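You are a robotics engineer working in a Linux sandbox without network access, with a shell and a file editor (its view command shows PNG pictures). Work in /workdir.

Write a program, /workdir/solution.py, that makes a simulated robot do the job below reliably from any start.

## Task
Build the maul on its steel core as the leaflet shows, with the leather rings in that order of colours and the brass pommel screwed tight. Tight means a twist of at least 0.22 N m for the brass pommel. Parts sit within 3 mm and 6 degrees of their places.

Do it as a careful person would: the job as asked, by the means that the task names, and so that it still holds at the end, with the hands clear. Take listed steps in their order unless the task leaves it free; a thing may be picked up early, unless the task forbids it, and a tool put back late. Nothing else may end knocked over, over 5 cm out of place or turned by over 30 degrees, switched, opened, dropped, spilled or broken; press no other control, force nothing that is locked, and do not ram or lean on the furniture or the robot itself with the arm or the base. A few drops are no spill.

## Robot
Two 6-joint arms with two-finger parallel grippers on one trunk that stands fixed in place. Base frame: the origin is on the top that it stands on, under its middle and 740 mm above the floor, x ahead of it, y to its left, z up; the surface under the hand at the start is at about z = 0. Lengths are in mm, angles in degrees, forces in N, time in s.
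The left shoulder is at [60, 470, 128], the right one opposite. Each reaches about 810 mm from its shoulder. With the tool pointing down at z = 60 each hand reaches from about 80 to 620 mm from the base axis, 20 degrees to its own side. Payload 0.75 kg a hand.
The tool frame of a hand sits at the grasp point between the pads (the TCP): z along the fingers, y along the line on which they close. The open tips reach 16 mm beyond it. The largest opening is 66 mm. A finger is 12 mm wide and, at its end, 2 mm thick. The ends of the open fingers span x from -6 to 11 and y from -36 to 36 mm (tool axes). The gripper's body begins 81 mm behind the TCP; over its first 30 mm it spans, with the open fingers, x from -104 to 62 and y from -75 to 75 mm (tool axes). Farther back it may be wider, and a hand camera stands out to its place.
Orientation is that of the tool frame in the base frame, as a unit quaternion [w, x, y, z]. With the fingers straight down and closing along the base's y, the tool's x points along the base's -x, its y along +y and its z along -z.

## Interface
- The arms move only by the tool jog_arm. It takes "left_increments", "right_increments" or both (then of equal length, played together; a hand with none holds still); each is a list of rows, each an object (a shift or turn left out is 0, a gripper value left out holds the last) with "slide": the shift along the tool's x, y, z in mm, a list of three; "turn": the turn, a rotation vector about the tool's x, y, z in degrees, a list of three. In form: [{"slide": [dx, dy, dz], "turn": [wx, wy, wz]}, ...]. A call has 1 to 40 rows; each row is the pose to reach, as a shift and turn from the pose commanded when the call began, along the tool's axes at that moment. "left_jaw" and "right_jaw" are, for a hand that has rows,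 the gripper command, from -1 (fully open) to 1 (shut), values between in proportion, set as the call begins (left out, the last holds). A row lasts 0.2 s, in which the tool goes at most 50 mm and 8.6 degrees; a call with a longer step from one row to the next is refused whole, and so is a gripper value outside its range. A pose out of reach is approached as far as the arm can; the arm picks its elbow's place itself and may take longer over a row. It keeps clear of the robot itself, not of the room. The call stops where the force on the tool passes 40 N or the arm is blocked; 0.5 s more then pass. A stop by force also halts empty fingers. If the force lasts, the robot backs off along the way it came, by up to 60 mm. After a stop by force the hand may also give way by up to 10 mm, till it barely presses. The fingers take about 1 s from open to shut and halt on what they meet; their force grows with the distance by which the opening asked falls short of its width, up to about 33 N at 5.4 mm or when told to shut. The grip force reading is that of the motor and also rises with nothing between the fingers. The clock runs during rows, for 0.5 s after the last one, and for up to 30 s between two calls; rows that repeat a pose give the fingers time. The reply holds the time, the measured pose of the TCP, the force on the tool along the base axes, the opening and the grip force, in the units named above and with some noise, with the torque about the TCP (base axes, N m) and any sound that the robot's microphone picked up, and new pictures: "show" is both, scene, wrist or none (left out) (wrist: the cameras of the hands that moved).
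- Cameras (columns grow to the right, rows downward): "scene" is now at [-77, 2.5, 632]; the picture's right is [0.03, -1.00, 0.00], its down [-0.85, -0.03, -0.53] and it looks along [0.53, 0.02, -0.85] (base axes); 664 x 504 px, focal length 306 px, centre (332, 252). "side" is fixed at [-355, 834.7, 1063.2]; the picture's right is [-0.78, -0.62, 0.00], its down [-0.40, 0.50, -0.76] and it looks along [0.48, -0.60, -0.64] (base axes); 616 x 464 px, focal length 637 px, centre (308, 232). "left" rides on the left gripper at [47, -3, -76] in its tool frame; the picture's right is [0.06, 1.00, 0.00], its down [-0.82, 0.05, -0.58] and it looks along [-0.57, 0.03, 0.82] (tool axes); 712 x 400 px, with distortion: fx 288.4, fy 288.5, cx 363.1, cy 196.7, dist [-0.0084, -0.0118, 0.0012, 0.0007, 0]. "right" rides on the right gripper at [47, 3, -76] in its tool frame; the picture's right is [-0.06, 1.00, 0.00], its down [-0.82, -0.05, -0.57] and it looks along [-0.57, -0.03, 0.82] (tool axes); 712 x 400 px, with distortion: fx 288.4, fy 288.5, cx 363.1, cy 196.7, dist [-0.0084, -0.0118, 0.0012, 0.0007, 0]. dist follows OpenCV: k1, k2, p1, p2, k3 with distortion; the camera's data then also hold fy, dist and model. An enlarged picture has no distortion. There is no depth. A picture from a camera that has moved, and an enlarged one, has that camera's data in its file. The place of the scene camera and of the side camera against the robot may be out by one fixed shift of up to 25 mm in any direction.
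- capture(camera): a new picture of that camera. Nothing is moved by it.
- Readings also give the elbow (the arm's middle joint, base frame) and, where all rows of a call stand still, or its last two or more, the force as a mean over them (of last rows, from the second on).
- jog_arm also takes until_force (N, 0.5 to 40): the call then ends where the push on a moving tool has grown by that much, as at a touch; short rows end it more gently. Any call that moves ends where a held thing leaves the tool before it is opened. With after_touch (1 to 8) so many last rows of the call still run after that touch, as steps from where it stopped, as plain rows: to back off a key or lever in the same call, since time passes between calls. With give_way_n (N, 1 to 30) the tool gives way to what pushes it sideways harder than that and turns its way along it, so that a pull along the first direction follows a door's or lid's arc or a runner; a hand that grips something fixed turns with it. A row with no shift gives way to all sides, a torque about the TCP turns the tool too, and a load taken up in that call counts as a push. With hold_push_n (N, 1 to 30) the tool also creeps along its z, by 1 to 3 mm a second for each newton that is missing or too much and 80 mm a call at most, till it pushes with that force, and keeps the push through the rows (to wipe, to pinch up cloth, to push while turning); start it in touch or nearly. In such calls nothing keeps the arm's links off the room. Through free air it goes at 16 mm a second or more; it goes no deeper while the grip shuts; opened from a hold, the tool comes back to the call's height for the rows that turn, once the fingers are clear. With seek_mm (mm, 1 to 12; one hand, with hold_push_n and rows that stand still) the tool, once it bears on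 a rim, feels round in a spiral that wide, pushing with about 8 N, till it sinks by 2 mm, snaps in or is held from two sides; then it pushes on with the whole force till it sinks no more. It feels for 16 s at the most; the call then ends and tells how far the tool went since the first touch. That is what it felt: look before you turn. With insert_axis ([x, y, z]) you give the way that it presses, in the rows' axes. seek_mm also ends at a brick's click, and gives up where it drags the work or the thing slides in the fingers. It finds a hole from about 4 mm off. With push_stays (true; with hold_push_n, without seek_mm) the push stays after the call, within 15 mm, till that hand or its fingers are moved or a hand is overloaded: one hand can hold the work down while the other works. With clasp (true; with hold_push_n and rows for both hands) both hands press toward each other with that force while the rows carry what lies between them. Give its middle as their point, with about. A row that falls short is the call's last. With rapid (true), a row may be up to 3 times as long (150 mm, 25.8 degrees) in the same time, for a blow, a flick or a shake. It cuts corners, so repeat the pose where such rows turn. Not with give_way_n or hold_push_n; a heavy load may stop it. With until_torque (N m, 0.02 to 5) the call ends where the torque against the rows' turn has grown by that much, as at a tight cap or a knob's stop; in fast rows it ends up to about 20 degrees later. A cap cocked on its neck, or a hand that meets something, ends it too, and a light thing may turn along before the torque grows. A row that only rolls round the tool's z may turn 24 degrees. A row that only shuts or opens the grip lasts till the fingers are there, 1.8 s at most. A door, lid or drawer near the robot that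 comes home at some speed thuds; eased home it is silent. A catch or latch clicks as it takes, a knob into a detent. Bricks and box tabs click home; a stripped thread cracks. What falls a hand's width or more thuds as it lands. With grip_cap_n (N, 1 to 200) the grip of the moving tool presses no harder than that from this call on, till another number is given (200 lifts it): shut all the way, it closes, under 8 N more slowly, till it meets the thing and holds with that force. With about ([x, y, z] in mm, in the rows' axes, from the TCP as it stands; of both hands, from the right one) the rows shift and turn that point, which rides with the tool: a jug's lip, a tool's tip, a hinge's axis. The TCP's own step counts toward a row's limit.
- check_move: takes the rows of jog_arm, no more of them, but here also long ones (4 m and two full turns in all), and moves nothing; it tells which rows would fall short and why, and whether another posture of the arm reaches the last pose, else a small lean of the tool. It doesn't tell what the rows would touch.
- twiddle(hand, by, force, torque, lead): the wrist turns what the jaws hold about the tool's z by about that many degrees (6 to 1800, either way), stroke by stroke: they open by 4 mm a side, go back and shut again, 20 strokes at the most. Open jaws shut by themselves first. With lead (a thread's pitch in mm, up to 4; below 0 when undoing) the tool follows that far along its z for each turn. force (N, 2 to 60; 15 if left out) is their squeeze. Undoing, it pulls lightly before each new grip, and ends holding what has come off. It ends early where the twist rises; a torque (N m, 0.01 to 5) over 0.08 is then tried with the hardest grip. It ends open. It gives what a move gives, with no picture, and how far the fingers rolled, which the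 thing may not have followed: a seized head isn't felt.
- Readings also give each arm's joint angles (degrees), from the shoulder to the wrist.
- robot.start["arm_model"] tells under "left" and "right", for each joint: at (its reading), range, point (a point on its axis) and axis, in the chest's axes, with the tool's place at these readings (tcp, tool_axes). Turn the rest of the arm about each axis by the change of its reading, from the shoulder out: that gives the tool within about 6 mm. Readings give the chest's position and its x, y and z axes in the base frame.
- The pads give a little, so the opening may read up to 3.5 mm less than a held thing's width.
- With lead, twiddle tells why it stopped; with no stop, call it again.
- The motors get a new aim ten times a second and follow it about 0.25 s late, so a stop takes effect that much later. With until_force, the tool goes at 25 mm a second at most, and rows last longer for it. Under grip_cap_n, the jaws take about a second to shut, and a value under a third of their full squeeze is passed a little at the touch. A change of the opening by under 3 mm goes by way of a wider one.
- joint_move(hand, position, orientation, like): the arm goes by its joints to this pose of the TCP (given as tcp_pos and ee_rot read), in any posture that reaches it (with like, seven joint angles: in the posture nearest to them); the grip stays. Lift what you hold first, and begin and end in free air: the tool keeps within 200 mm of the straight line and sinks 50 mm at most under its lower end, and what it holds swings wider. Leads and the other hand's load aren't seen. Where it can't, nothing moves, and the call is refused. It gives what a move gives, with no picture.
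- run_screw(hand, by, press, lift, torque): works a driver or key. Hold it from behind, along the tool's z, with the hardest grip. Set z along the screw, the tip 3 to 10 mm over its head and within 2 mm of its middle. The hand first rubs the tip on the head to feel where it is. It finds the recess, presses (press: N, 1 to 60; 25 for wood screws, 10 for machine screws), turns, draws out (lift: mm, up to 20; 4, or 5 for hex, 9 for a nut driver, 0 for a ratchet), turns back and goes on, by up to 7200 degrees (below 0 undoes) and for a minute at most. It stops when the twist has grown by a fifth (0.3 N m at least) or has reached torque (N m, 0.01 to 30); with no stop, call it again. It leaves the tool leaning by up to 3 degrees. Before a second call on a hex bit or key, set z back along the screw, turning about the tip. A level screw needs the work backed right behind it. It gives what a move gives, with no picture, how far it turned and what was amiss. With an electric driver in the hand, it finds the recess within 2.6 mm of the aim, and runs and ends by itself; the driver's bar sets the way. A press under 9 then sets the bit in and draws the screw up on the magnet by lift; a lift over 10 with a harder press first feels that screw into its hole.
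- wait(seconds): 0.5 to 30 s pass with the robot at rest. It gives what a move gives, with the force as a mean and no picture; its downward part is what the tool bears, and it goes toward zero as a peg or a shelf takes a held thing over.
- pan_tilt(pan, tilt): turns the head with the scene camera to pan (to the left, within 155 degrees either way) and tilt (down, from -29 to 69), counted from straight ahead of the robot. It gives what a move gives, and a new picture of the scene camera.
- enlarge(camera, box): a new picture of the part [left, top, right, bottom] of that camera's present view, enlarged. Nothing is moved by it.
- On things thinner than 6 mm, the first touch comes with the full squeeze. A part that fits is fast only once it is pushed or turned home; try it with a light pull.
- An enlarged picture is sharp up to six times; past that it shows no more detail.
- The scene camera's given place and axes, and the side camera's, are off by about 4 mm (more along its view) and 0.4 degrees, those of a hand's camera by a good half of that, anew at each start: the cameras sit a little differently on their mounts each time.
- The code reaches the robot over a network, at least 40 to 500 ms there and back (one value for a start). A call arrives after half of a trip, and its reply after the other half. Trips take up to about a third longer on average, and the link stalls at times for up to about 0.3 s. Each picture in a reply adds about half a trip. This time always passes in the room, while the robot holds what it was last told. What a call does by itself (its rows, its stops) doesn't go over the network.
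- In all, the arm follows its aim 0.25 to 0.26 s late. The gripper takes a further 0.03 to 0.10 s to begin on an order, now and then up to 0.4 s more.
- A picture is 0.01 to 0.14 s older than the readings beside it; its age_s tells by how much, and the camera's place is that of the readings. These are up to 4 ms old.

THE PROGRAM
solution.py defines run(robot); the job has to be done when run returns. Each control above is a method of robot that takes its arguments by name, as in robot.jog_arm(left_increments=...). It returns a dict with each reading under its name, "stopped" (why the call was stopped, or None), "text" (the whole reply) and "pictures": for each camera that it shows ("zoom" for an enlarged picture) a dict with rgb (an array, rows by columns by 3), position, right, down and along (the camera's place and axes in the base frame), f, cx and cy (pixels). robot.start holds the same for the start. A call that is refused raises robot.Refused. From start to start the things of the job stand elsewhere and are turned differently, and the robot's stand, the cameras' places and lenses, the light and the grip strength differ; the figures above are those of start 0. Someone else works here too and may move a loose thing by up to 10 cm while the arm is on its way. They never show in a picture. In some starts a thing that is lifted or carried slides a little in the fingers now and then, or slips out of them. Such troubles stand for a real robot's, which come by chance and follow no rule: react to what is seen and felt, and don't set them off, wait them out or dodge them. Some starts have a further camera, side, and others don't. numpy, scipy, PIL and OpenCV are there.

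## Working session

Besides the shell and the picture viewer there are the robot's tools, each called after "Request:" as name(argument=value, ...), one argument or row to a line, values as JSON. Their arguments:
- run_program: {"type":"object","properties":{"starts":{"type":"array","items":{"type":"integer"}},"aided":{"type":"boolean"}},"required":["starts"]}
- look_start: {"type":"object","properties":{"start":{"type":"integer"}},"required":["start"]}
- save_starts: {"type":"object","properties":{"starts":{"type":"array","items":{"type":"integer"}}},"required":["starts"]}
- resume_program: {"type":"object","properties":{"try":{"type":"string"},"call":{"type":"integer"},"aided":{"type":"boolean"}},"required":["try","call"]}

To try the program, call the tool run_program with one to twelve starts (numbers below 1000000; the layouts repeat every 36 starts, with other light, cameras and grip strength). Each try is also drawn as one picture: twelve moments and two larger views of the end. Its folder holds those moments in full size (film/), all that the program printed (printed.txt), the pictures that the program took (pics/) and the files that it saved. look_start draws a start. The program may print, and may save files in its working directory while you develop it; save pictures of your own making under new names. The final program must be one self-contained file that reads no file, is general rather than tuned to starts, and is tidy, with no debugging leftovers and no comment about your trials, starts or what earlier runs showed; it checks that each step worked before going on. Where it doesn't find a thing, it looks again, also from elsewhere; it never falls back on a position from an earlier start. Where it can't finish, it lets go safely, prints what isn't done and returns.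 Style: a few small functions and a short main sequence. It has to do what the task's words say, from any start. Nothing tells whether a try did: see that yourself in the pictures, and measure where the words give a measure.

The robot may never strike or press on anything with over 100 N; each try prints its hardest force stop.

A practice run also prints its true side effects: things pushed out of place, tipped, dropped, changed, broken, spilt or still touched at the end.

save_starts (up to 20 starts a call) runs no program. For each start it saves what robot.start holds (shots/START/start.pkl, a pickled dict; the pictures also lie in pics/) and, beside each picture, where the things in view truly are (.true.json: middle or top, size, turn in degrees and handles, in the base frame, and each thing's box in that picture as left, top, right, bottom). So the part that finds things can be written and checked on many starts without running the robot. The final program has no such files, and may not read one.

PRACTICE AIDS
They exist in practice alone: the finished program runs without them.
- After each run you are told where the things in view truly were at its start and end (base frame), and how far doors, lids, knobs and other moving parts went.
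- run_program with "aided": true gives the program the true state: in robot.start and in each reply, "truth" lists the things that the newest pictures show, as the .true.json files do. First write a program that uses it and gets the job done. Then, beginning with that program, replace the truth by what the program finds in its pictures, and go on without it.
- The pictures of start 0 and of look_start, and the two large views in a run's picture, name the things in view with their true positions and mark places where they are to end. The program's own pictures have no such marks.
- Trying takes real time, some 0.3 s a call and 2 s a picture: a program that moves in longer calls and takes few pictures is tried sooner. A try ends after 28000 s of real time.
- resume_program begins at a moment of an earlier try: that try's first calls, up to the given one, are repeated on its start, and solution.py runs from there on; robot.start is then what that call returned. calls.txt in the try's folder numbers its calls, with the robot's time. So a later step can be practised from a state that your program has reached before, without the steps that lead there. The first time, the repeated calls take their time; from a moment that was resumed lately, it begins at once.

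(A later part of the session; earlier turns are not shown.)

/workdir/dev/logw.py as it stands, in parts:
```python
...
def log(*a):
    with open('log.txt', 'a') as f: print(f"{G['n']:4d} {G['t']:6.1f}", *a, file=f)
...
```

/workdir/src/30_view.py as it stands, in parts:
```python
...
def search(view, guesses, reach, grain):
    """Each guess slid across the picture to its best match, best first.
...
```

Request:
run_program(
  starts=[36,17,2,5,7,12,15,18,19,1,6,13],
  aided=true,
)

```text
start 36: the program ran to its end; ended at 1118 s after 581 calls; force stops 0; side effects: none; picture: runs/034_start36/film.png
truly, at the start (base frame, mm): maul head middle [140.0, -102.0, 26.0], turned -91.0 degrees; brass guard middle [321.0, -203.0, 19.0], turned 94.0 degrees; leather grip ring middle [157.0, -168.0, 9.0], turned -74.0 degrees; leather grip ring middle [333.0, 219.0, 21.0], turned -163.0 degrees; leather grip ring middle [435.0, -7.0, 14.0], turned 119.0 degrees; leather grip ring middle [226.0, 1.0, 21.0], turned -54.0 degrees; leather grip ring middle [351.0, -363.0, 9.0], turned 60.0 degrees; leather grip ring middle [201.0, 94.0, 21.0], turned -66.0 degrees; ferrule middle [459.0, -161.0, 5.0], turned -111.0 degrees; brass pommel middle [187.0, -248.0, 18.0], turned -77.0 degrees; polishing cloth middle [305.0, 433.0, 15.0], its own corners [[346.0, 379.0, 1.0], [384.0, 504.0, 1.0], [378.0, 505.0, 1.0], [205.0, 461.0, 1.0]], 36% lying open; maul core middle [310.0, -45.0, 122.0], turned -90.0 degrees; leaflet middle [578.0, 307.0, 133.0], turned -86.0 degrees; maul kit board middle [310.0, -45.0, 12.0], turned -90.0 degrees; polishing cloth middle [331.0, -549.0, 15.0], its own corners [[406.0, -544.0, 1.0], [331.0, -500.0, 8.0], [192.0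, -494.0, 1.0], [358.0, -623.0, 1.0]], 32% lying open
truly, at the end (base frame, mm): maul head middle [310.0, -45.0, 59.0], turned 39.0 degrees; brass guard middle [310.0, -45.0, 101.0], turned -98.0 degrees; leather grip ring middle [310.0, -45.0, 201.0], turned -17.0 degrees; leather grip ring middle [310.0, -45.0, 133.0], turned -36.0 degrees; leather grip ring middle [310.0, -45.0, 150.0], turned 135.0 degrees; leather grip ring middle [310.0, -45.0, 167.0], turned -30.0 degrees; leather grip ring middle [310.0, -45.0, 184.0], turned -160.0 degrees; leather grip ring middle [310.0, -45.0, 116.0], turned -88.0 degrees; ferrule middle [310.0, -45.0, 215.0], turned 160.0 degrees; brass pommel middle [310.0, -45.0, 231.0], turned 101.0 degrees; polishing cloth middle [305.0, 433.0, 15.0], its own corners [[346.0, 379.0, 1.0], [384.0, 504.0, 1.0], [378.0, 505.0, 1.0], [205.0, 461.0, 1.0]], 36% lying open; polishing cloth middle [331.0, -549.0, 15.0], its own corners [[406.0, -544.0, 1.0], [331.0, -500.0, 8.0], [192.0, -494.0, 1.0], [358.0, -623.0, 1.0]], 32% lying open; leaflet middle [578.0, 307.0, 133.0], turned -86.0 degrees; maul core middle [310.0, -45.0, 122.0], turned -91.0 degrees; maul kit board middle [310.0, -45.0, 12.0], turned -90.0 degrees
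Setback: the leather ring is not where it was.
The maul is built.

start 17: the program ran to its end; ended at 764 s after 393 calls; force stops 0; side effects: none; picture: runs/034_start17/film.png
truly, at the start (base frame, mm): maul head middle [469.0, 340.0, 40.0], turned 161.0 degrees; brass guard middle [189.0, -4.0, 15.0], turned 121.0 degrees; leather grip ring middle [432.0, -187.0, 15.0], turned -63.0 degrees; leather grip ring middle [393.0, 79.0, 21.0], turned -145.0 degrees; leather grip ring middle [211.0, -147.0, 21.0], turned 175.0 degrees; leather grip ring middle [309.0, 364.0, 16.0], turned 173.0 degrees; leather grip ring middle [292.0, 132.0, 21.0], turned 10.0 degrees; leather grip ring middle [182.0, 148.0, 9.0], turned 86.0 degrees; ferrule middle [218.0, 359.0, 15.0], turned 84.0 degrees; brass pommel middle [325.0, -34.0, 23.0], turned -179.0 degrees; maul core middle [310.0, 55.0, 122.0], turned -90.0 degrees; maul kit board middle [310.0, 55.0, 12.0], turned -90.0 degrees; leaflet middle [588.0, 382.0, 133.0], turned -88.0 degrees; polishing cloth middle [305.0, 533.0, 15.0], its own corners [[346.0, 479.0, 1.0], [384.0, 604.0, 1.0], [378.0, 605.0, 1.0], [206.0, 561.0, 1.0]], 36% lying open
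truly, at the end (base frame, mm): maul head middle [310.0, 55.0, 59.0], turned 82.0 degrees; brass guard middle [310.0, 55.0, 101.0], turned -149.0 degrees; leather grip ring middle [310.0, 55.0, 201.0], turned -7.0 degrees; leather grip ring middle [310.0, 55.0, 133.0], turned -114.0 degrees; leather grip ring middle [310.0, 56.0, 150.0], turned -166.0 degrees; leather grip ring middle [310.0, 55.0, 167.0], turned 23.0 degrees; leather grip ring middle [310.0, 55.0, 184.0], turned 87.0 degrees; leather grip ring middle [310.0, 55.0, 116.0], turned -157.0 degrees; ferrule middle [310.0, 55.0, 215.0], turned -145.0 degrees; brass pommel middle [322.0, -40.0, 23.0], turned -170.0 degrees; polishing cloth middle [305.0, 533.0, 15.0], its own corners [[346.0, 479.0, 1.0], [384.0, 604.0, 1.0], [378.0, 605.0, 1.0], [206.0, 561.0, 1.0]], 36% lying open; polishing cloth middle [331.0, -449.0, 15.0], its own corners [[405.0, -444.0, 1.0], [331.0, -400.0, 8.0], [192.0, -394.0, 1.0], [358.0, -523.0, 1.0]], 32% lying open; maul core middle [310.0, 55.0, 122.0], turned -90.0 degrees; leaflet middle [588.0, 382.0, 133.0], turned -88.0 degrees; maul kit board middle [310.0, 55.0, 12.0], turned -90.0 degrees
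Setback: the ferrule is not where it was.
Setback: the brass pommel has shifted in the fingers.
Setback: the brass pommel slipped out of the fingers.
Setback: the pommel does not show on the core.
Setback: the pommel does not show on the core.
Not done: the pommel is not screwed tight.

start 2: the program ran to its end; ended at 1593 s after 838 calls; force stops 0; side effects: none; picture: runs/034_start2/film.png
truly, at the start (base frame, mm): maul head middle [333.0, 216.0, 47.0], turned 139.0 degrees; brass guard middle [171.0, -137.0, 7.0], turned -177.0 degrees; leather grip ring middle [156.0, -64.0, 9.0], turned -45.0 degrees; leather grip ring middle [429.0, 238.0, 16.0], turned 90.0 degrees; leather grip ring middle [339.0, 28.0, 21.0], turned -117.0 degrees; leather grip ring middle [401.0, 118.0, 21.0], turned 137.0 degrees; leather grip ring middle [230.0, 65.0, 21.0], turned 151.0 degrees; leather grip ring middle [168.0, 21.0, 9.0], turned 74.0 degrees; ferrule middle [424.0, 32.0, 15.0], turned -2.0 degrees; brass pommel middle [237.0, -367.0, 11.0], turned 54.0 degrees; maul core middle [310.0, -45.0, 122.0], turned -90.0 degrees; maul kit board middle [310.0, -45.0, 12.0], turned -90.0 degrees; leaflet middle [564.0, 273.0, 133.0], turned -90.0 degrees; polishing cloth middle [305.0, 433.0, 15.0], its own corners [[346.0, 379.0, 1.0], [384.0, 504.0, 1.0], [378.0, 505.0, 1.0], [205.0, 461.0, 1.0]], 36% lying open
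truly, at the end (base frame, mm): maul head middle [308.0, -45.0, 59.0], turned -86.0 degrees; brass guard middle [308.0, -45.0, 101.0], turned 56.0 degrees; leather grip ring middle [309.0, -45.0, 201.0], turned 0.0 degrees; leather grip ring middle [308.0, -45.0, 133.0], turned 51.0 degrees; leather grip ring middle [309.0, -45.0, 150.0], turned -101.0 degrees; leather grip ring middle [309.0, -45.0, 167.0], turned 145.0 degrees; leather grip ring middle [309.0, -45.0, 184.0], turned 145.0 degrees; leather grip ring middle [309.0, -45.0, 116.0], turned 152.0 degrees; ferrule middle [309.0, -45.0, 214.0], turned -71.0 degrees; brass pommel middle [309.0, -45.0, 231.0], turned 80.0 degrees; polishing cloth middle [305.0, 433.0, 15.0], its own corners [[346.0, 379.0, 1.0], [384.0, 504.0, 1.0], [378.0, 505.0, 1.0], [205.0, 461.0, 1.0]], 36% lying open; polishing cloth middle [331.0, -549.0, 15.0], its own corners [[406.0, -544.0, 1.0], [331.0, -500.0, 8.0], [192.0, -494.0, 1.0], [358.0, -623.0, 1.0]], 32% lying open; leaflet middle [564.0, 273.0, 133.0], turned -90.0 degrees; maul core middle [309.0, -45.0, 122.0], turned -90.0 degrees; maul kit board middle [309.0, -45.0, 12.0], turned -90.0 degrees
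Setback: the pommel does not come tight.
Setback: the pommel does not come tight.
Not done: the pommel is not screwed tight.

start 5: the program ran to its end; ended at 1328 s after 810 calls; force stops 0; side effects: none; picture: runs/034_start5/film.png
truly, at the start (base frame, mm): maul head middle [192.0, 41.0, 27.0], turned -97.0 degrees; brass guard middle [245.0, -336.0, 17.0], turned -58.0 degrees; leather grip ring middle [407.0, 31.0, 21.0], turned 24.0 degrees; leather grip ring middle [223.0, -186.0, 9.0], turned 53.0 degrees; leather grip ring middle [422.0, -151.0, 21.0], turned 178.0 degrees; leather grip ring middle [291.0, -140.0, 21.0], turned -167.0 degrees; leather grip ring middle [480.0, -249.0, 16.0], turned -140.0 degrees; leather grip ring middle [434.0, -90.0, 21.0], turned 46.0 degrees; ferrule middle [429.0, 261.0, 14.0], turned 31.0 degrees; brass pommel middle [366.0, -206.0, 23.0], turned -90.0 degrees; maul core middle [360.0, -45.0, 122.0], turned -90.0 degrees; maul kit board middle [360.0, -45.0, 12.0], turned -90.0 degrees; leaflet middle [595.0, 190.0, 133.0], turned -93.0 degrees; polishing cloth middle [355.0, 433.0, 15.0], its own corners [[396.0, 379.0, 1.0], [434.0, 504.0, 1.0], [428.0, 505.0, 1.0], [255.0, 462.0, 1.0]], 36% lying open
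truly, at the end (base frame, mm): maul head middle [359.0, -45.0, 59.0], turned 138.0 degrees; brass guard middle [359.0, -45.0, 101.0], turned 173.0 degrees; leather grip ring middle [359.0, -46.0, 116.0], turned 13.0 degrees; leather grip ring middle [359.0, -46.0, 133.0], turned -98.0 degrees; leather grip ring middle [359.0, -46.0, 150.0], turned -167.0 degrees; leather grip ring middle [359.0, -46.0, 167.0], turned -167.0 degrees; leather grip ring middle [359.0, -46.0, 184.0], turned -100.0 degrees; leather grip ring middle [359.0, -46.0, 201.0], turned 8.0 degrees; ferrule middle [359.0, -46.0, 215.0], turned -169.0 degrees; brass pommel middle [359.0, -45.0, 231.0], turned -124.0 degrees; polishing cloth middle [355.0, 433.0, 15.0], its own corners [[396.0, 379.0, 1.0], [434.0, 504.0, 1.0], [428.0, 505.0, 1.0], [255.0, 462.0, 1.0]], 36% lying open; leaflet middle [595.0, 190.0, 133.0], turned -93.0 degrees; polishing cloth middle [381.0, -549.0, 15.0], its own corners [[456.0, -544.0, 1.0], [381.0, -500.0, 8.0], [242.0, -494.0, 1.0], [408.0, -623.0, 1.0]], 32% lying open; maul core middle [359.0, -45.0, 122.0], turned -90.0 degrees; maul kit board middle [359.0, -45.0, 12.0], turned -90.0 degrees
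Setback: the pommel does not come tight.
Setback: the pommel does not come tight.
Not done: the pommel is not screwed tight.

start 7: the program ran to its end; ended at 129 s after 78 calls; force stops 0; side effects: none; picture: runs/034_start7/film.png
truly, at the start (base frame, mm): maul head middle [170.0, 77.0, 40.0], turned -175.0 degrees; brass guard middle [435.0, -187.0, 14.0], turned -77.0 degrees; leather grip ring middle [430.0, -14.0, 16.0], turned -22.0 degrees; leather grip ring middle [259.0, 162.0, 21.0], turned 66.0 degrees; leather grip ring middle [219.0, -293.0, 21.0], turned 40.0 degrees; leather grip ring middle [236.0, 227.0, 21.0], turned 119.0 degrees; leather grip ring middle [368.0, -277.0, 21.0], turned 71.0 degrees; leather grip ring middle [279.0, -71.0, 21.0], turned -107.0 degrees; ferrule middle [408.0, 71.0, 17.0], turned 111.0 degrees; brass pommel middle [416.0, -94.0, 23.0], turned -84.0 degrees; polishing cloth middle [304.0, 483.0, 15.0], its own corners [[346.0, 429.0, 1.0], [384.0, 554.0, 1.0], [378.0, 555.0, 1.0], [205.0, 511.0, 1.0]], 36% lying open; maul core middle [310.0, 5.0, 122.0], turned -90.0 degrees; leaflet middle [557.0, 293.0, 133.0], turned -91.0 degrees; maul kit board middle [310.0, 5.0, 12.0], turned -90.0 degrees; polishing cloth middle [331.0, -499.0, 15.0], its own corners [[406.0, -494.0, 1.0], [331.0, -450.0, 8.0], [192.0, -444.0, 1.0], [358.0, -573.0, 1.0]], 32% lying open
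truly, at the end (base frame, mm): maul head middle [113.0, 67.0, 35.0], turned -158.0 degrees; brass guard middle [435.0, -187.0, 14.0], turned -77.0 degrees; leather grip ring middle [430.0, -14.0, 16.0], turned -22.0 degrees; leather grip ring middle [259.0, 162.0, 21.0], turned 66.0 degrees; leather grip ring middle [219.0, -293.0, 21.0], turned 40.0 degrees; leather grip ring middle [236.0, 227.0, 21.0], turned 119.0 degrees; leather grip ring middle [368.0, -277.0, 21.0], turned 71.0 degrees; leather grip ring middle [279.0, -71.0, 21.0], turned -107.0 degrees; ferrule middle [408.0, 71.0, 17.0], turned 111.0 degrees; brass pommel middle [416.0, -94.0, 23.0], turned -84.0 degrees; polishing cloth middle [304.0, 483.0, 15.0], its own corners [[346.0, 429.0, 1.0], [384.0, 554.0, 1.0], [378.0, 555.0, 1.0], [205.0, 511.0, 1.0]], 36% lying open; leaflet middle [557.0, 293.0, 133.0], turned -91.0 degrees; maul core middle [310.0, 5.0, 122.0], turned -90.0 degrees; polishing cloth middle [331.0, -499.0, 15.0], its own corners [[406.0, -494.0, 1.0], [331.0, -450.0, 8.0], [192.0, -444.0, 1.0], [358.0, -573.0, 1.0]], 32% lying open; maul kit board middle [310.0, 5.0, 12.0], turned -90.0 degrees
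Setback: the head is not where it was.
Setback: the head is not where it was.
Setback: the head is not where it was.
Setback: the head is not where it was.
Setback: the head is not where it was.
Not done: the head of step 2 and all after it are not on the core.

start 12: the program ran to its end; ended at 1057 s after 602 calls; force stops 0; side effects: none; picture: runs/034_start12/film.png
truly, at the start (base frame, mm): maul head middle [131.0, 169.0, 26.0], turned 98.0 degrees; brass guard middle [186.0, -187.0, 14.0], turned 18.0 degrees; leather grip ring middle [332.0, -233.0, 21.0], turned 80.0 degrees; leather grip ring middle [340.0, 124.0, 21.0], turned -20.0 degrees; leather grip ring middle [447.0, -74.0, 9.0], turned 60.0 degrees; leather grip ring middle [361.0, 381.0, 9.0], turned 87.0 degrees; leather grip ring middle [241.0, -97.0, 21.0], turned -153.0 degrees; leather grip ring middle [347.0, 279.0, 21.0], turned -112.0 degrees; ferrule middle [366.0, 211.0, 17.0], turned 135.0 degrees; brass pommel middle [318.0, -116.0, 23.0], turned 88.0 degrees; maul core middle [310.0, 55.0, 122.0], turned -90.0 degrees; maul kit board middle [310.0, 55.0, 12.0], turned -90.0 degrees; leaflet middle [584.0, 318.0, 133.0], turned -92.0 degrees; polishing cloth middle [331.0, -449.0, 15.0], its own corners [[406.0, -444.0, 1.0], [331.0, -400.0, 8.0], [192.0, -394.0, 1.0], [358.0, -523.0, 1.0]], 32% lying open
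truly, at the end (base frame, mm): maul head middle [310.0, 55.0, 59.0], turned 146.0 degrees; brass guard middle [310.0, 55.0, 101.0], turned -131.0 degrees; leather grip ring middle [310.0, 55.0, 201.0], turned -128.0 degrees; leather grip ring middle [310.0, 55.0, 133.0], turned -32.0 degrees; leather grip ring middle [310.0, 55.0, 150.0], turned 100.0 degrees; leather grip ring middle [310.0, 55.0, 167.0], turned -101.0 degrees; leather grip ring middle [310.0, 55.0, 184.0], turned -142.0 degrees; leather grip ring middle [310.0, 55.0, 116.0], turned 85.0 degrees; ferrule middle [310.0, 56.0, 214.0], turned 101.0 degrees; brass pommel middle [310.0, 55.0, 231.0], turned -33.0 degrees; polishing cloth middle [304.0, 533.0, 15.0], its own corners [[346.0, 479.0, 1.0], [384.0, 604.0, 1.0], [378.0, 605.0, 1.0], [205.0, 561.0, 1.0]], 36% lying open; polishing cloth middle [331.0, -449.0, 15.0], its own corners [[406.0, -444.0, 1.0], [331.0, -400.0, 8.0], [192.0, -394.0, 1.0], [358.0, -523.0, 1.0]], 32% lying open; maul core middle [310.0, 55.0, 122.0], turned -92.0 degrees; leaflet middle [584.0, 318.0, 133.0], turned -92.0 degrees; maul kit board middle [310.0, 55.0, 12.0], turned -90.0 degrees
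Setback: the leather ring is not where it was.
The maul is built.

start 15: the program ran to its end; ended at 1097 s after 575 calls; force stops 0; side effects: none; picture: runs/034_start15/film.png
truly, at the start (base frame, mm): maul head middle [183.0, 300.0, 26.0], turned 88.0 degrees; brass guard middle [370.0, -99.0, 19.0], turned -116.0 degrees; leather grip ring middle [438.0, -56.0, 21.0], turned 143.0 degrees; leather grip ring middle [313.0, -180.0, 21.0], turned -49.0 degrees; leather grip ring middle [261.0, -112.0, 21.0], turned 0.0 degrees; leather grip ring middle [315.0, 315.0, 16.0], turned -147.0 degrees; leather grip ring middle [452.0, -209.0, 21.0], turned 87.0 degrees; leather grip ring middle [469.0, 178.0, 21.0], turned 19.0 degrees; ferrule middle [299.0, 35.0, 17.0], turned -114.0 degrees; brass pommel middle [425.0, 12.0, 23.0], turned 130.0 degrees; maul core middle [360.0, 5.0, 122.0], turned -90.0 degrees; maul kit board middle [360.0, 5.0, 12.0], turned -90.0 degrees; leaflet middle [628.0, 257.0, 133.0], turned -88.0 degrees; polishing cloth middle [354.0, 483.0, 15.0], its own corners [[396.0, 429.0, 1.0], [434.0, 554.0, 1.0], [428.0, 555.0, 1.0], [255.0, 512.0, 1.0]], 36% lying open
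truly, at the end (base frame, mm): maul head middle [360.0, 5.0, 59.0], turned 174.0 degrees; brass guard middle [360.0, 5.0, 101.0], turned -84.0 degrees; leather grip ring middle [360.0, 6.0, 116.0], turned 127.0 degrees; leather grip ring middle [359.0, 5.0, 133.0], turned 171.0 degrees; leather grip ring middle [359.0, 5.0, 150.0], turned 12.0 degrees; leather grip ring middle [360.0, 5.0, 167.0], turned 66.0 degrees; leather grip ring middle [360.0, 5.0, 184.0], turned 88.0 degrees; leather grip ring middle [360.0, 5.0, 201.0], turned 9.0 degrees; ferrule middle [360.0, 6.0, 215.0], turned -180.0 degrees; brass pommel middle [360.0, 5.0, 231.0], turned 169.0 degrees; polishing cloth middle [354.0, 483.0, 15.0], its own corners [[396.0, 429.0, 1.0], [434.0, 554.0, 1.0], [428.0, 555.0, 1.0], [255.0, 512.0, 1.0]], 36% lying open; polishing cloth middle [381.0, -499.0, 15.0], its own corners [[456.0, -494.0, 1.0], [381.0, -450.0, 8.0], [242.0, -444.0, 1.0], [408.0, -573.0, 1.0]], 32% lying open; maul core middle [360.0, 5.0, 122.0], turned -91.0 degrees; leaflet middle [628.0, 257.0, 133.0], turned -88.0 degrees; maul kit board middle [360.0, 5.0, 12.0], turned -90.0 degrees
Setback: the fingers did not take the head squarely.
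The maul is built.

start 18: the program ran to its end; ended at 960 s after 581 calls; force stops 0; side effects: none; picture: runs/034_start18/film.png
truly, at the start (base frame, mm): maul head middle [452.0, 17.0, 35.0], turned -21.0 degrees; brass guard middle [165.0, -196.0, 7.0], turned 135.0 degrees; leather grip ring middle [397.0, 165.0, 21.0], turned -95.0 degrees; leather grip ring middle [217.0, 121.0, 21.0], turned -51.0 degrees; leather grip ring middle [413.0, -194.0, 21.0], turned 51.0 degrees; leather grip ring middle [162.0, 160.0, 9.0], turned 3.0 degrees; leather grip ring middle [233.0, -280.0, 9.0], turned -22.0 degrees; leather grip ring middle [162.0, 44.0, 9.0], turned 134.0 degrees; ferrule middle [278.0, -51.0, 17.0], turned 0.0 degrees; brass pommel middle [434.0, -86.0, 17.0], turned 74.0 degrees; maul core middle [310.0, 55.0, 122.0], turned -90.0 degrees; maul kit board middle [310.0, 55.0, 12.0], turned -90.0 degrees; polishing cloth middle [331.0, -449.0, 15.0], its own corners [[405.0, -444.0, 1.0], [331.0, -400.0, 8.0], [192.0, -394.0, 1.0], [358.0, -523.0, 1.0]], 32% lying open; leaflet middle [559.0, 424.0, 133.0], turned -87.0 degrees
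truly, at the end (base frame, mm): maul head middle [310.0, 55.0, 59.0], turned -21.0 degrees; brass guard middle [310.0, 55.0, 101.0], turned -8.0 degrees; leather grip ring middle [310.0, 55.0, 116.0], turned -116.0 degrees; leather grip ring middle [310.0, 55.0, 133.0], turned -44.0 degrees; leather grip ring middle [310.0, 55.0, 150.0], turned -45.0 degrees; leather grip ring middle [310.0, 55.0, 167.0], turned -10.0 degrees; leather grip ring middle [310.0, 55.0, 184.0], turned 145.0 degrees; leather grip ring middle [309.0, 55.0, 201.0], turned 125.0 degrees; ferrule middle [310.0, 55.0, 215.0], turned -140.0 degrees; brass pommel middle [310.0, 55.0, 231.0], turned 81.0 degrees; polishing cloth middle [305.0, 533.0, 15.0], its own corners [[346.0, 479.0, 1.0], [384.0, 604.0, 1.0], [378.0, 605.0, 1.0], [206.0, 561.0, 1.0]], 36% lying open; polishing cloth middle [331.0, -449.0, 15.0], its own corners [[405.0, -444.0, 1.0], [331.0, -400.0, 8.0], [192.0, -394.0, 1.0], [358.0, -523.0, 1.0]], 32% lying open; leaflet middle [559.0, 424.0, 133.0], turned -87.0 degrees; maul core middle [310.0, 55.0, 122.0], turned -91.0 degrees; maul kit board middle [310.0, 55.0, 12.0], turned -90.0 degrees
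The maul is built.

start 19: the program ran to its end; ended at 1391 s after 792 calls; force stops 0; side effects: none; picture: runs/034_start19/film.png
truly, at the start (base frame, mm): maul head middle [303.0, 301.0, 26.0], turned 176.0 degrees; brass guard middle [430.0, -101.0, 15.0], turned 16.0 degrees; leather grip ring middle [412.0, 13.0, 21.0], turned -56.0 degrees; leather grip ring middle [401.0, 95.0, 21.0], turned -85.0 degrees; leather grip ring middle [336.0, -105.0, 21.0], turned 156.0 degrees; leather grip ring middle [163.0, -1.0, 9.0], turned -133.0 degrees; leather grip ring middle [334.0, -314.0, 21.0], turned 10.0 degrees; leather grip ring middle [444.0, 155.0, 9.0], turned -15.0 degrees; ferrule middle [349.0, 149.0, 17.0], turned -171.0 degrees; brass pommel middle [239.0, 23.0, 23.0], turned 29.0 degrees; maul core middle [310.0, -45.0, 122.0], turned -90.0 degrees; maul kit board middle [310.0, -45.0, 12.0], turned -90.0 degrees; leaflet middle [581.0, 262.0, 133.0], turned -89.0 degrees; polishing cloth middle [305.0, 433.0, 15.0], its own corners [[346.0, 379.0, 1.0], [384.0, 504.0, 1.0], [378.0, 505.0, 1.0], [205.0, 461.0, 1.0]], 36% lying open
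truly, at the end (base frame, mm): maul head middle [308.0, -45.0, 59.0], turned -25.0 degrees; brass guard middle [308.0, -45.0, 101.0], turned 59.0 degrees; leather grip ring middle [308.0, -45.0, 116.0], turned -63.0 degrees; leather grip ring middle [308.0, -46.0, 133.0], turned -79.0 degrees; leather grip ring middle [308.0, -46.0, 150.0], turned 76.0 degrees; leather grip ring middle [308.0, -46.0, 167.0], turned -160.0 degrees; leather grip ring middle [308.0, -46.0, 184.0], turned -118.0 degrees; leather grip ring middle [308.0, -46.0, 201.0], turned -64.0 degrees; ferrule middle [308.0, -46.0, 215.0], turned -88.0 degrees; brass pommel middle [308.0, -45.0, 231.0], turned 3.0 degrees; polishing cloth middle [304.0, 433.0, 14.0], its own corners [[346.0, 379.0, 1.0], [382.0, 507.0, 1.0], [374.0, 508.0, 1.0], [205.0, 461.0, 1.0]], 36% lying open; polishing cloth middle [331.0, -549.0, 15.0], its own corners [[406.0, -544.0, 1.0], [331.0, -500.0, 8.0], [192.0, -494.0, 1.0], [358.0, -623.0, 1.0]], 32% lying open; maul core middle [308.0, -45.0, 122.0], turned -91.0 degrees; leaflet middle [581.0, 262.0, 133.0], turned -89.0 degrees; maul kit board middle [309.0, -45.0, 12.0], turned -90.0 degrees
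Setback: the pommel does not come tight.
Setback: the pommel does not come tight.
Not done: the pommel is not screwed tight.

start 1: the program ran to its end; ended at 987 s after 544 calls; force stops 0; side effects: none; picture: runs/034_start1/film.png
truly, at the start (base frame, mm): maul head middle [401.0, -159.0, 47.0], turned 165.0 degrees; brass guard middle [223.0, -285.0, 19.0], turned -56.0 degrees; leather grip ring middle [191.0, 123.0, 16.0], turned -131.0 degrees; leather grip ring middle [289.0, 17.0, 21.0], turned -158.0 degrees; leather grip ring middle [282.0, -133.0, 21.0], turned -52.0 degrees; leather grip ring middle [183.0, -115.0, 9.0], turned 26.0 degrees; leather grip ring middle [352.0, -331.0, 21.0], turned 91.0 degrees; leather grip ring middle [407.0, 12.0, 21.0], turned -69.0 degrees; ferrule middle [185.0, 276.0, 5.0], turned -51.0 degrees; brass pommel middle [318.0, -226.0, 23.0], turned 16.0 degrees; maul core middle [310.0, -45.0, 122.0], turned -90.0 degrees; maul kit board middle [310.0, -45.0, 12.0], turned -90.0 degrees; leaflet middle [569.0, 325.0, 133.0], turned -94.0 degrees; polishing cloth middle [305.0, 433.0, 15.0], its own corners [[346.0, 379.0, 1.0], [384.0, 504.0, 1.0], [378.0, 505.0, 1.0], [205.0, 461.0, 1.0]], 36% lying open; polishing cloth middle [331.0, -549.0, 15.0], its own corners [[406.0, -544.0, 1.0], [331.0, -500.0, 8.0], [192.0, -494.0, 1.0], [358.0, -623.0, 1.0]], 32% lying open
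truly, at the end (base frame, mm): maul head middle [310.0, -45.0, 59.0], turned 162.0 degrees; brass guard middle [310.0, -45.0, 101.0], turned 96.0 degrees; leather grip ring middle [310.0, -45.0, 201.0], turned -80.0 degrees; leather grip ring middle [310.0, -45.0, 133.0], turned 176.0 degrees; leather grip ring middle [310.0, -45.0, 150.0], turned -49.0 degrees; leather grip ring middle [310.0, -45.0, 167.0], turned 81.0 degrees; leather grip ring middle [310.0, -45.0, 184.0], turned -30.0 degrees; leather grip ring middle [310.0, -45.0, 116.0], turned -75.0 degrees; ferrule middle [310.0, -45.0, 215.0], turned 131.0 degrees; brass pommel middle [310.0, -45.0, 231.0], turned -164.0 degrees; polishing cloth middle [305.0, 433.0, 15.0], its own corners [[346.0, 379.0, 1.0], [384.0, 504.0, 1.0], [378.0, 505.0, 1.0], [205.0, 461.0, 1.0]], 36% lying open; polishing cloth middle [331.0, -549.0, 15.0], its own corners [[406.0, -544.0, 1.0], [331.0, -500.0, 8.0], [192.0, -494.0, 1.0], [358.0, -623.0, 1.0]], 32% lying open; leaflet middle [569.0, 325.0, 133.0], turned -94.0 degrees; maul core middle [310.0, -45.0, 122.0], turned -92.0 degrees; maul kit board middle [310.0, -45.0, 12.0], turned -90.0 degrees
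The maul is built.

start 6: the program ran to its end; ended at 1212 s after 769 calls; force stops 0; side effects: none; picture: runs/034_start6/film.png
truly, at the start (base frame, mm): maul head middle [388.0, 138.0, 47.0], turned 125.0 degrees; brass guard middle [157.0, -208.0, 7.0], turned -151.0 degrees; leather grip ring middle [310.0, -130.0, 21.0], turned -143.0 degrees; leather grip ring middle [226.0, -43.0, 21.0], turned 154.0 degrees; leather grip ring middle [451.0, -135.0, 9.0], turned -25.0 degrees; leather grip ring middle [440.0, -37.0, 9.0], turned 95.0 degrees; leather grip ring middle [175.0, -127.0, 9.0], turned 131.0 degrees; leather grip ring middle [418.0, 30.0, 21.0], turned -37.0 degrees; ferrule middle [163.0, 231.0, 5.0], turned 172.0 degrees; brass pommel middle [376.0, -190.0, 23.0], turned 132.0 degrees; maul core middle [310.0, -45.0, 122.0], turned -90.0 degrees; maul kit board middle [310.0, -45.0, 12.0], turned -90.0 degrees; leaflet middle [578.0, 319.0, 133.0], turned -88.0 degrees; polishing cloth middle [305.0, 433.0, 15.0], its own corners [[346.0, 379.0, 1.0], [384.0, 504.0, 1.0], [378.0, 505.0, 1.0], [206.0, 461.0, 1.0]], 36% lying open
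truly, at the end (base frame, mm): maul head middle [310.0, -45.0, 59.0], turned -152.0 degrees; brass guard middle [310.0, -45.0, 101.0], turned 49.0 degrees; leather grip ring middle [310.0, -45.0, 116.0], turned -138.0 degrees; leather grip ring middle [310.0, -45.0, 133.0], turned 156.0 degrees; leather grip ring middle [310.0, -45.0, 150.0], turned -14.0 degrees; leather grip ring middle [310.0, -46.0, 167.0], turned 108.0 degrees; leather grip ring middle [310.0, -46.0, 184.0], turned -23.0 degrees; leather grip ring middle [310.0, -46.0, 201.0], turned -89.0 degrees; ferrule middle [310.0, -46.0, 214.0], turned -98.0 degrees; brass pommel middle [310.0, -45.0, 231.0], turned -34.0 degrees; polishing cloth middle [305.0, 433.0, 15.0], its own corners [[346.0, 379.0, 1.0], [384.0, 504.0, 1.0], [378.0, 505.0, 1.0], [206.0, 461.0, 1.0]], 36% lying open; polishing cloth middle [331.0, -549.0, 15.0], its own corners [[405.0, -544.0, 1.0], [331.0, -500.0, 8.0], [192.0, -494.0, 1.0], [358.0, -623.0, 1.0]], 32% lying open; maul core middle [310.0, -45.0, 122.0], turned -91.0 degrees; leaflet middle [578.0, 319.0, 133.0], turned -88.0 degrees; maul kit board middle [310.0, -45.0, 12.0], turned -90.0 degrees
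Setback: the pommel does not come tight.
The maul is built.

start 13: the program ran to its end; ended at 984 s after 565 calls; force stops 0; side effects: none; picture: runs/034_start13/film.png
truly, at the start (base frame, mm): maul head middle [216.0, 226.0, 35.0], turned -87.0 degrees; brass guard middle [368.0, -281.0, 19.0], turned -70.0 degrees; leather grip ring middle [239.0, -252.0, 15.0], turned 13.0 degrees; leather grip ring middle [392.0, -142.0, 21.0], turned -62.0 degrees; leather grip ring middle [300.0, -242.0, 21.0], turned -168.0 degrees; leather grip ring middle [480.0, -5.0, 16.0], turned -162.0 degrees; leather grip ring middle [292.0, -67.0, 21.0], turned 38.0 degrees; leather grip ring middle [367.0, 224.0, 21.0], turned 17.0 degrees; ferrule middle [175.0, -57.0, 5.0], turned 155.0 degrees; brass pommel middle [495.0, -157.0, 11.0], turned -13.0 degrees; maul core middle [360.0, 5.0, 122.0], turned -90.0 degrees; maul kit board middle [360.0, 5.0, 12.0], turned -90.0 degrees; polishing cloth middle [381.0, -499.0, 15.0], its own corners [[455.0, -494.0, 1.0], [381.0, -450.0, 8.0], [242.0, -444.0, 1.0], [408.0, -573.0, 1.0]], 32% lying open
truly, at the end (base frame, mm): maul head middle [360.0, 5.0, 59.0], turned 71.0 degrees; brass guard middle [360.0, 5.0, 101.0], turned 100.0 degrees; leather grip ring middle [359.0, 5.0, 201.0], turned -149.0 degrees; leather grip ring middle [360.0, 5.0, 133.0], turned -76.0 degrees; leather grip ring middle [360.0, 5.0, 150.0], turned -9.0 degrees; leather grip ring middle [360.0, 5.0, 167.0], turned -139.0 degrees; leather grip ring middle [359.0, 5.0, 184.0], turned 2.0 degrees; leather grip ring middle [360.0, 5.0, 116.0], turned -167.0 degrees; ferrule middle [360.0, 5.0, 215.0], turned 115.0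 degrees; brass pommel middle [360.0, 5.0, 231.0], turned -23.0 degrees; polishing cloth middle [355.0, 483.0, 15.0], its own corners [[396.0, 429.0, 1.0], [434.0, 554.0, 1.0], [428.0, 555.0, 1.0], [256.0, 511.0, 1.0]], 36% lying open; polishing cloth middle [381.0, -499.0, 15.0], its own corners [[455.0, -494.0, 1.0], [381.0, -450.0, 8.0], [242.0, -444.0, 1.0], [408.0, -573.0, 1.0]], 32% lying open; leaflet middle [589.0, 379.0, 133.0], turned -89.0 degrees; maul core middle [360.0, 5.0, 122.0], turned -92.0 degrees; maul kit board middle [360.0, 5.0, 12.0], turned -90.0 degrees
The maul is built.
```

```bash
cd /workdir && cat > dev/tw.py <<'EOF'
import sys,re,glob
for d in sys.argv[1:]:
    L=open(d+'/log.txt').read().splitlines(); out=[]; row=''; ff=0
    for l in L:
        if m:=re.search(r'STOP stopped in row (\d+)',l): row=m[1]
        if m:=re.search(r'grip \w+ 0 ([\d.]+) ([\d.]+)',l): ff=m[2]
        if m:=re.search(r"stroke (\d+) (\S+) .*pommel', ([-\d.]+), (\d+)",l):
            out.append(f"{m[1]}:{'S'+row if m[2]=='inf' else m[2][:4]}@{float(m[3]):.0f}"+(f't{m[4]}' if m[4]!='0' else ''))
        elif m:=re.search(r"stroke (\d+) (\S+)",l): out.append(f"{m[1]}:{'S'+row if m[2]=='inf' else m[2][:4]}")
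        if m:=re.search(r'sight_pommel \S+ -> (\S+)',l): out.append(f'g{m[1]}')
        if 'POST' in l or 'SETBACK in screw' in l: out.append('|')
    print(d,'F',ff,' '.join(out[:48]))
EOF
python3 dev/tw.py runs/034_start{36,2,5,12,15,18,19,1,6,13}
```

```text
runs/034_start36 F 33.1 g5.9 g7.0 g7.2 g6.8 g4.8 g3.0 g0.6 g0.0 32:0.19@-35 32:0.21@-67 32:0.19@-99 32:0.23@-132 32:0.18@-162 32:0.25@166 32:0.34@136 32:0.62@112 16:0.4@104 32:S3@105 16:0.42@103 32:S4@103 16:S3@104 16:S4@104 g-13.3 | 16:0.37@102 16:0.4@101
runs/034_start2 F 32.7 g6.8 g7.1 g7.1 g6.9 g4.8 g3.0 g-12.2 32:0.22@146 32:0.26@114 32:0.2@82 32:0.22@51 32:0.21@19 32:0.27@-13 32:0.23@-44 32:0.24@-76 32:0.25@-108 32:0.27@-140 32:0.41@-171 32:S4@-179 16:0.22@165 32:0.36@143 32:S4@143 16:0.36@143 32:0.21@143 32:S5@142 16:S3@144 16:0.31@142 32:S3@142 16:S3@142 16:0.4@141 32:S4@141 16:0.25@131 32:0.45@131 32:S4@131 16:0.2@127 32:0.65@123 16:S6@125 | g-0.2 g-12.7 g0.8 g-2.4 32:0.33@122 32:S3@121 16:0.17@121 32:S3@119 16:S3@120 16:0.26@107
runs/034_start5 F 20.0 g6.8 g7.0 g7.2 g6.9 g5.1 g3.1 g0.6 32:0.12@-152 32:0.1@175 32:0.13@141 32:0.14@109 32:0.17@76 32:0.13@46 32:0.14@13 32:0.15@-19 32:0.13@-50 32:0.19@-79 32:0.27@-93 32:0.44@-94 16:0.18@-102 32:0.38@-101 32:0.27@-103 32:0.28@-103 32:0.31@-104 32:0.3@-105 32:0.25@-104 32:0.24@-105 32:0.24@-104 32:0.25@-105 32:0.22@-105 32:0.27@-105 32:0.32@-106 32:0.25@-106 32:0.26@-106 32:0.26@-106 32:0.21@-106 32:0.3@-107 | g-0.2 g-0.5 g0.5 32:0.3@-107 32:0.31@-108 32:0.3@-107 32:0.35@-107 32:0.31@-108 32:0.29@-108 32:0.34@-109
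runs/034_start12 F 32.9 g7.2 g6.9 g6.8 g7.1 g4.8 g2.9 g0.6 g-0.1 32:0.2@-107 32:0.19@-139 32:0.26@-171 32:0.2@156 32:0.24@125 32:0.24@94 32:0.41@66 32:S4@60 16:0.22@47 32:0.51@38 16:0.23@22 32:0.64@12 16:0.59@9 16:0.48@3 32:0.64@-2 16:0.29@-19 32:0.85@-30 16:0.72@-30 16:0.57@-32 g-0.4 | 16:0.38@-33 16:0.44@-33
runs/034_start15 F 33.3 g6.8 g6.9 g7.0 g7.1 g5.0 g2.7 g0.7 g0.2 32:0.16@15 32:0.17@-17 32:0.18@-49 32:0.17@-80 32:0.16@-112 32:0.23@-143 32:0.47@-174 16:0.21@177 32:S3@178 16:0.31@176 32:S3@179 16:S5@177 16:S3@175 g-12.5 | 16:0.29@175 16:0.58@169
runs/034_start18 F 28.7 g7.2 g6.9 g6.7 g7.2 g4.8 g2.9 g0.4 32:0.21@37 32:0.21@5 32:0.2@-28 32:0.2@-60 32:0.18@-91 32:0.17@-122 32:0.21@-154 32:0.2@175 32:0.22@143 32:0.39@112 32:S4@105 16:0.18@89 32:0.71@82 16:S3@82 16:S3@82 g-0.5 | 16:0.47@82 16:0.45@81
runs/034_start19 F 28.7 g7.1 g7.1 g7.1 g6.8 g5.1 g2.8 g0.6 32:0.28@26 32:0.19@-3 32:0.18@-32 32:0.22@-62 32:0.22@-92 32:0.21@-128 32:0.14@-160 32:0.2@166 32:0.24@136 32:0.23@109 32:0.2@79 32:0.38@49 32:0.4@26 32:0.46@25 32:0.42@23 32:0.37@23 32:0.58@20 16:S6@20 16:0.4@19 32:0.57@14 16:0.31@13 32:S3@13 16:0.29@13 32:0.37@13 32:0.38@13 32:0.38@13 32:0.3@12 32:S3@12 16:0.19@11 32:0.4@12 | g-0.2 g-0.8 g-0.5 32:0.37@12 32:S3@10 16:S6@11 16:0.2@10 32:S3@10 16:0.38@10 32:0.39@11
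runs/034_start1 F 33.0 g7.8 g7.0 g7.2 g7.1 g5.2 g3.1 g0.7 g0.5 32:0.17@124 32:0.17@93 32:0.2@64 32:0.15@36 32:0.2@7 32:0.21@-23 32:0.2@-51 32:0.21@-80 32:0.25@-108 32:0.46@-137 16:0.47@-151 16:0.48@-158 g-0.5 | 16:0.23@-163 16:0.45@-164
runs/034_start6 F 28.3 g6.2 g7.1 g7.0 g6.8 g5.0 g2.8 g0.4 32:0.21@82 32:0.18@50 32:0.25@17 32:0.26@-14 32:0.29@-46 32:0.24@-79 32:0.22@-111 32:0.25@-143 32:0.23@-175 32:0.27@153 32:0.5@121 32:S3@118 16:S5@118 16:0.35@112 32:0.28@103 32:S6@99 16:0.53@94 16:0.43@91 32:S4@92 16:-0.0@88 32:0.38@69 32:S5@61 16:0.51@59 16:0.5@49 32:0.41@33 32:S6@23 16:0.51@21 32:S7@20 16:0.41@19 32:0.64@15 | g-0.2 g-0.3 g-0.3 32:0.39@-2 32:S4@-2 16:S3@-1 16:0.25@-11 32:S7@-14 16:0.5@-17 32:0.71@-18
runs/034_start13 F 32.9 g7.0 g6.9 g6.8 g7.2 g4.8 g2.8 g0.4 32:0.13@-50 32:0.22@-83 32:0.25@-116 32:0.22@-148 32:0.23@-180 32:0.24@148 32:0.2@115 32:0.28@83 32:0.25@51 32:0.38@19 32:0.38@-7 32:S3@-8 16:S4@-11 16:0.77@-22 g0.3 | 16:0.57@-22 16:0.68@-23
```

```bash
cd /workdir && ls -t dev | head -50; grep -l "arm_model" dev/*.py; awk '/sight_pommel .* -> 0.6/{f=1} f' runs/034_start5/log.txt | cut -c1-150 | sed -n '40,75p'; sed -n '1,3p' runs/034_start5/calls.txt | cut -c1-150
```

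```text
tw.py
logw.py
q4.py
tb.py
p1.py
tips2.py
tips.py
fake.py
q3.py
e9.py
e8.py
q2.py
q1.py
mk.sh
p2.py
s8.py
s7.py
s6.py
s3.py
sv.py
s5.py
s4.py
s2.py
s1.py
e7.py
e6.py
e5.py
e2.py
t3.py
show2.py
show.py
e4.py
t2.py
aid.py
e3.py
a3.py
e1.py
prof.py
ed.py
a1.py
a2.py
t1.py
dv.py
kin0.py
geom.py
vis0.py
lib0.py
mont.py
dev/a1.py
dev/e3.py
dev/e4.py
dev/e5.py
dev/fake.py
 515  873.7   grip right 54.2 53.8 0.1
 516  873.7   stroke 32 0.15 [('ferrule', -165.0, 0), (' pommel', -19.0, 0), ('ul core', -92.0, 0)]
 518  876.5   settle right True [-1.4  0.3  0.9] 0.7
 519  877.7   grip right 0 34.0 20.5
 520  881.4   swivel_to True -16.0 [0.2, -0.09, 0.13] [ -5.5 -14.9  -0.4]
 521  882.4   grip right 54.2 54.1 0.1
 522  882.4   stroke 32 0.13 [('ferrule', -166.0, 0), (' pommel', -50.0, 0), ('ul core', -92.0, 0)]
 524  885.3   settle right True [ 0.1 -0.4  2.4] 0.6
 525  886.4   grip right 0 33.7 19.9
 526  890.0   swivel_to True -16.0 [0.16, -0.02, 0.19] [ -5.3 -15.3  -0.3]
 527  891.2   grip right 54.2 54.5 0.0
 528  891.2   stroke 32 0.19 [('ferrule', -169.0, 0), (' pommel', -79.0, 0), ('ul core', -92.0, 0)]
 530  894.1   settle right True [-1.2 -1.  -0.1] 0.2
 531  895.3   grip right 0 34.6 19.5
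 532  898.0   swivel_to True -16.0 [0.15, -0.09, 0.27] [ -5.8 -13.2   0. ]
 533  899.2   grip right 54.2 54.5 0.0
 534  899.2   stroke 32 0.27 [('ferrule', -169.0, 0), (' pommel', -93.0, 0), ('ul core', -92.0, 0)]
 536  902.2   settle right True [-0.3 -0.5  2. ] 0.7
 537  903.4   grip right 0 33.7 20.4
 538  907.3   swivel_to True -16.0 [0.19, -0.08, 0.44] [-2.5 -9.8  0.4]
 539  908.5   grip right 54.2 54.5 0.1
 540  908.5   stroke 32 0.44 [('ferrule', -168.0, 0), (' pommel', -94.0, 0), ('ul core', -91.0, 0)]
 542  911.4   settle right True [-0.4  0.3  2.3] 0.6
 543  912.6   grip right 0 33.7 20.0
 544  915.2   swivel_to True -8.0 [0.24, -0.07, 0.18] [ -6.9 -13.8  -0.1]
 545  916.3   grip right 54.2 54.8 0.0
 546  916.3   stroke 16 0.18 [('ferrule', -169.0, 0), (' pommel', -102.0, 0), ('ul core', -92.0, 0)]
 548  919.0   settle right True [-1.9 -0.1 -0.3] 0.1
 549  920.2   grip right 0 33.7 19.7
 550  923.4   swivel_to True -16.0 [0.23, -0.03, 0.38] [ -5.4 -13.3   0.7]
 551  924.5   grip right 54.2 54.1 0.1
 552  924.5   stroke 32 0.38 [('ferrule', -168.0, 0), (' pommel', -101.0, 0), ('ul core', -91.0, 0)]
 554  927.4   settle right True [-0.4 -0.5  1.1] 0.8
 555  928.6   grip right 0 33.7 19.4
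 556  932.1   swivel_to True -16.0 [0.25, -0.08, 0.27] [ -4.1 -12.6  -0.4]
 557  933.3   grip right 54.2 53.8 0.1
1 0.1 s enlarge
2 1.4 s jog_arm
3 5.6 s jog_arm
```

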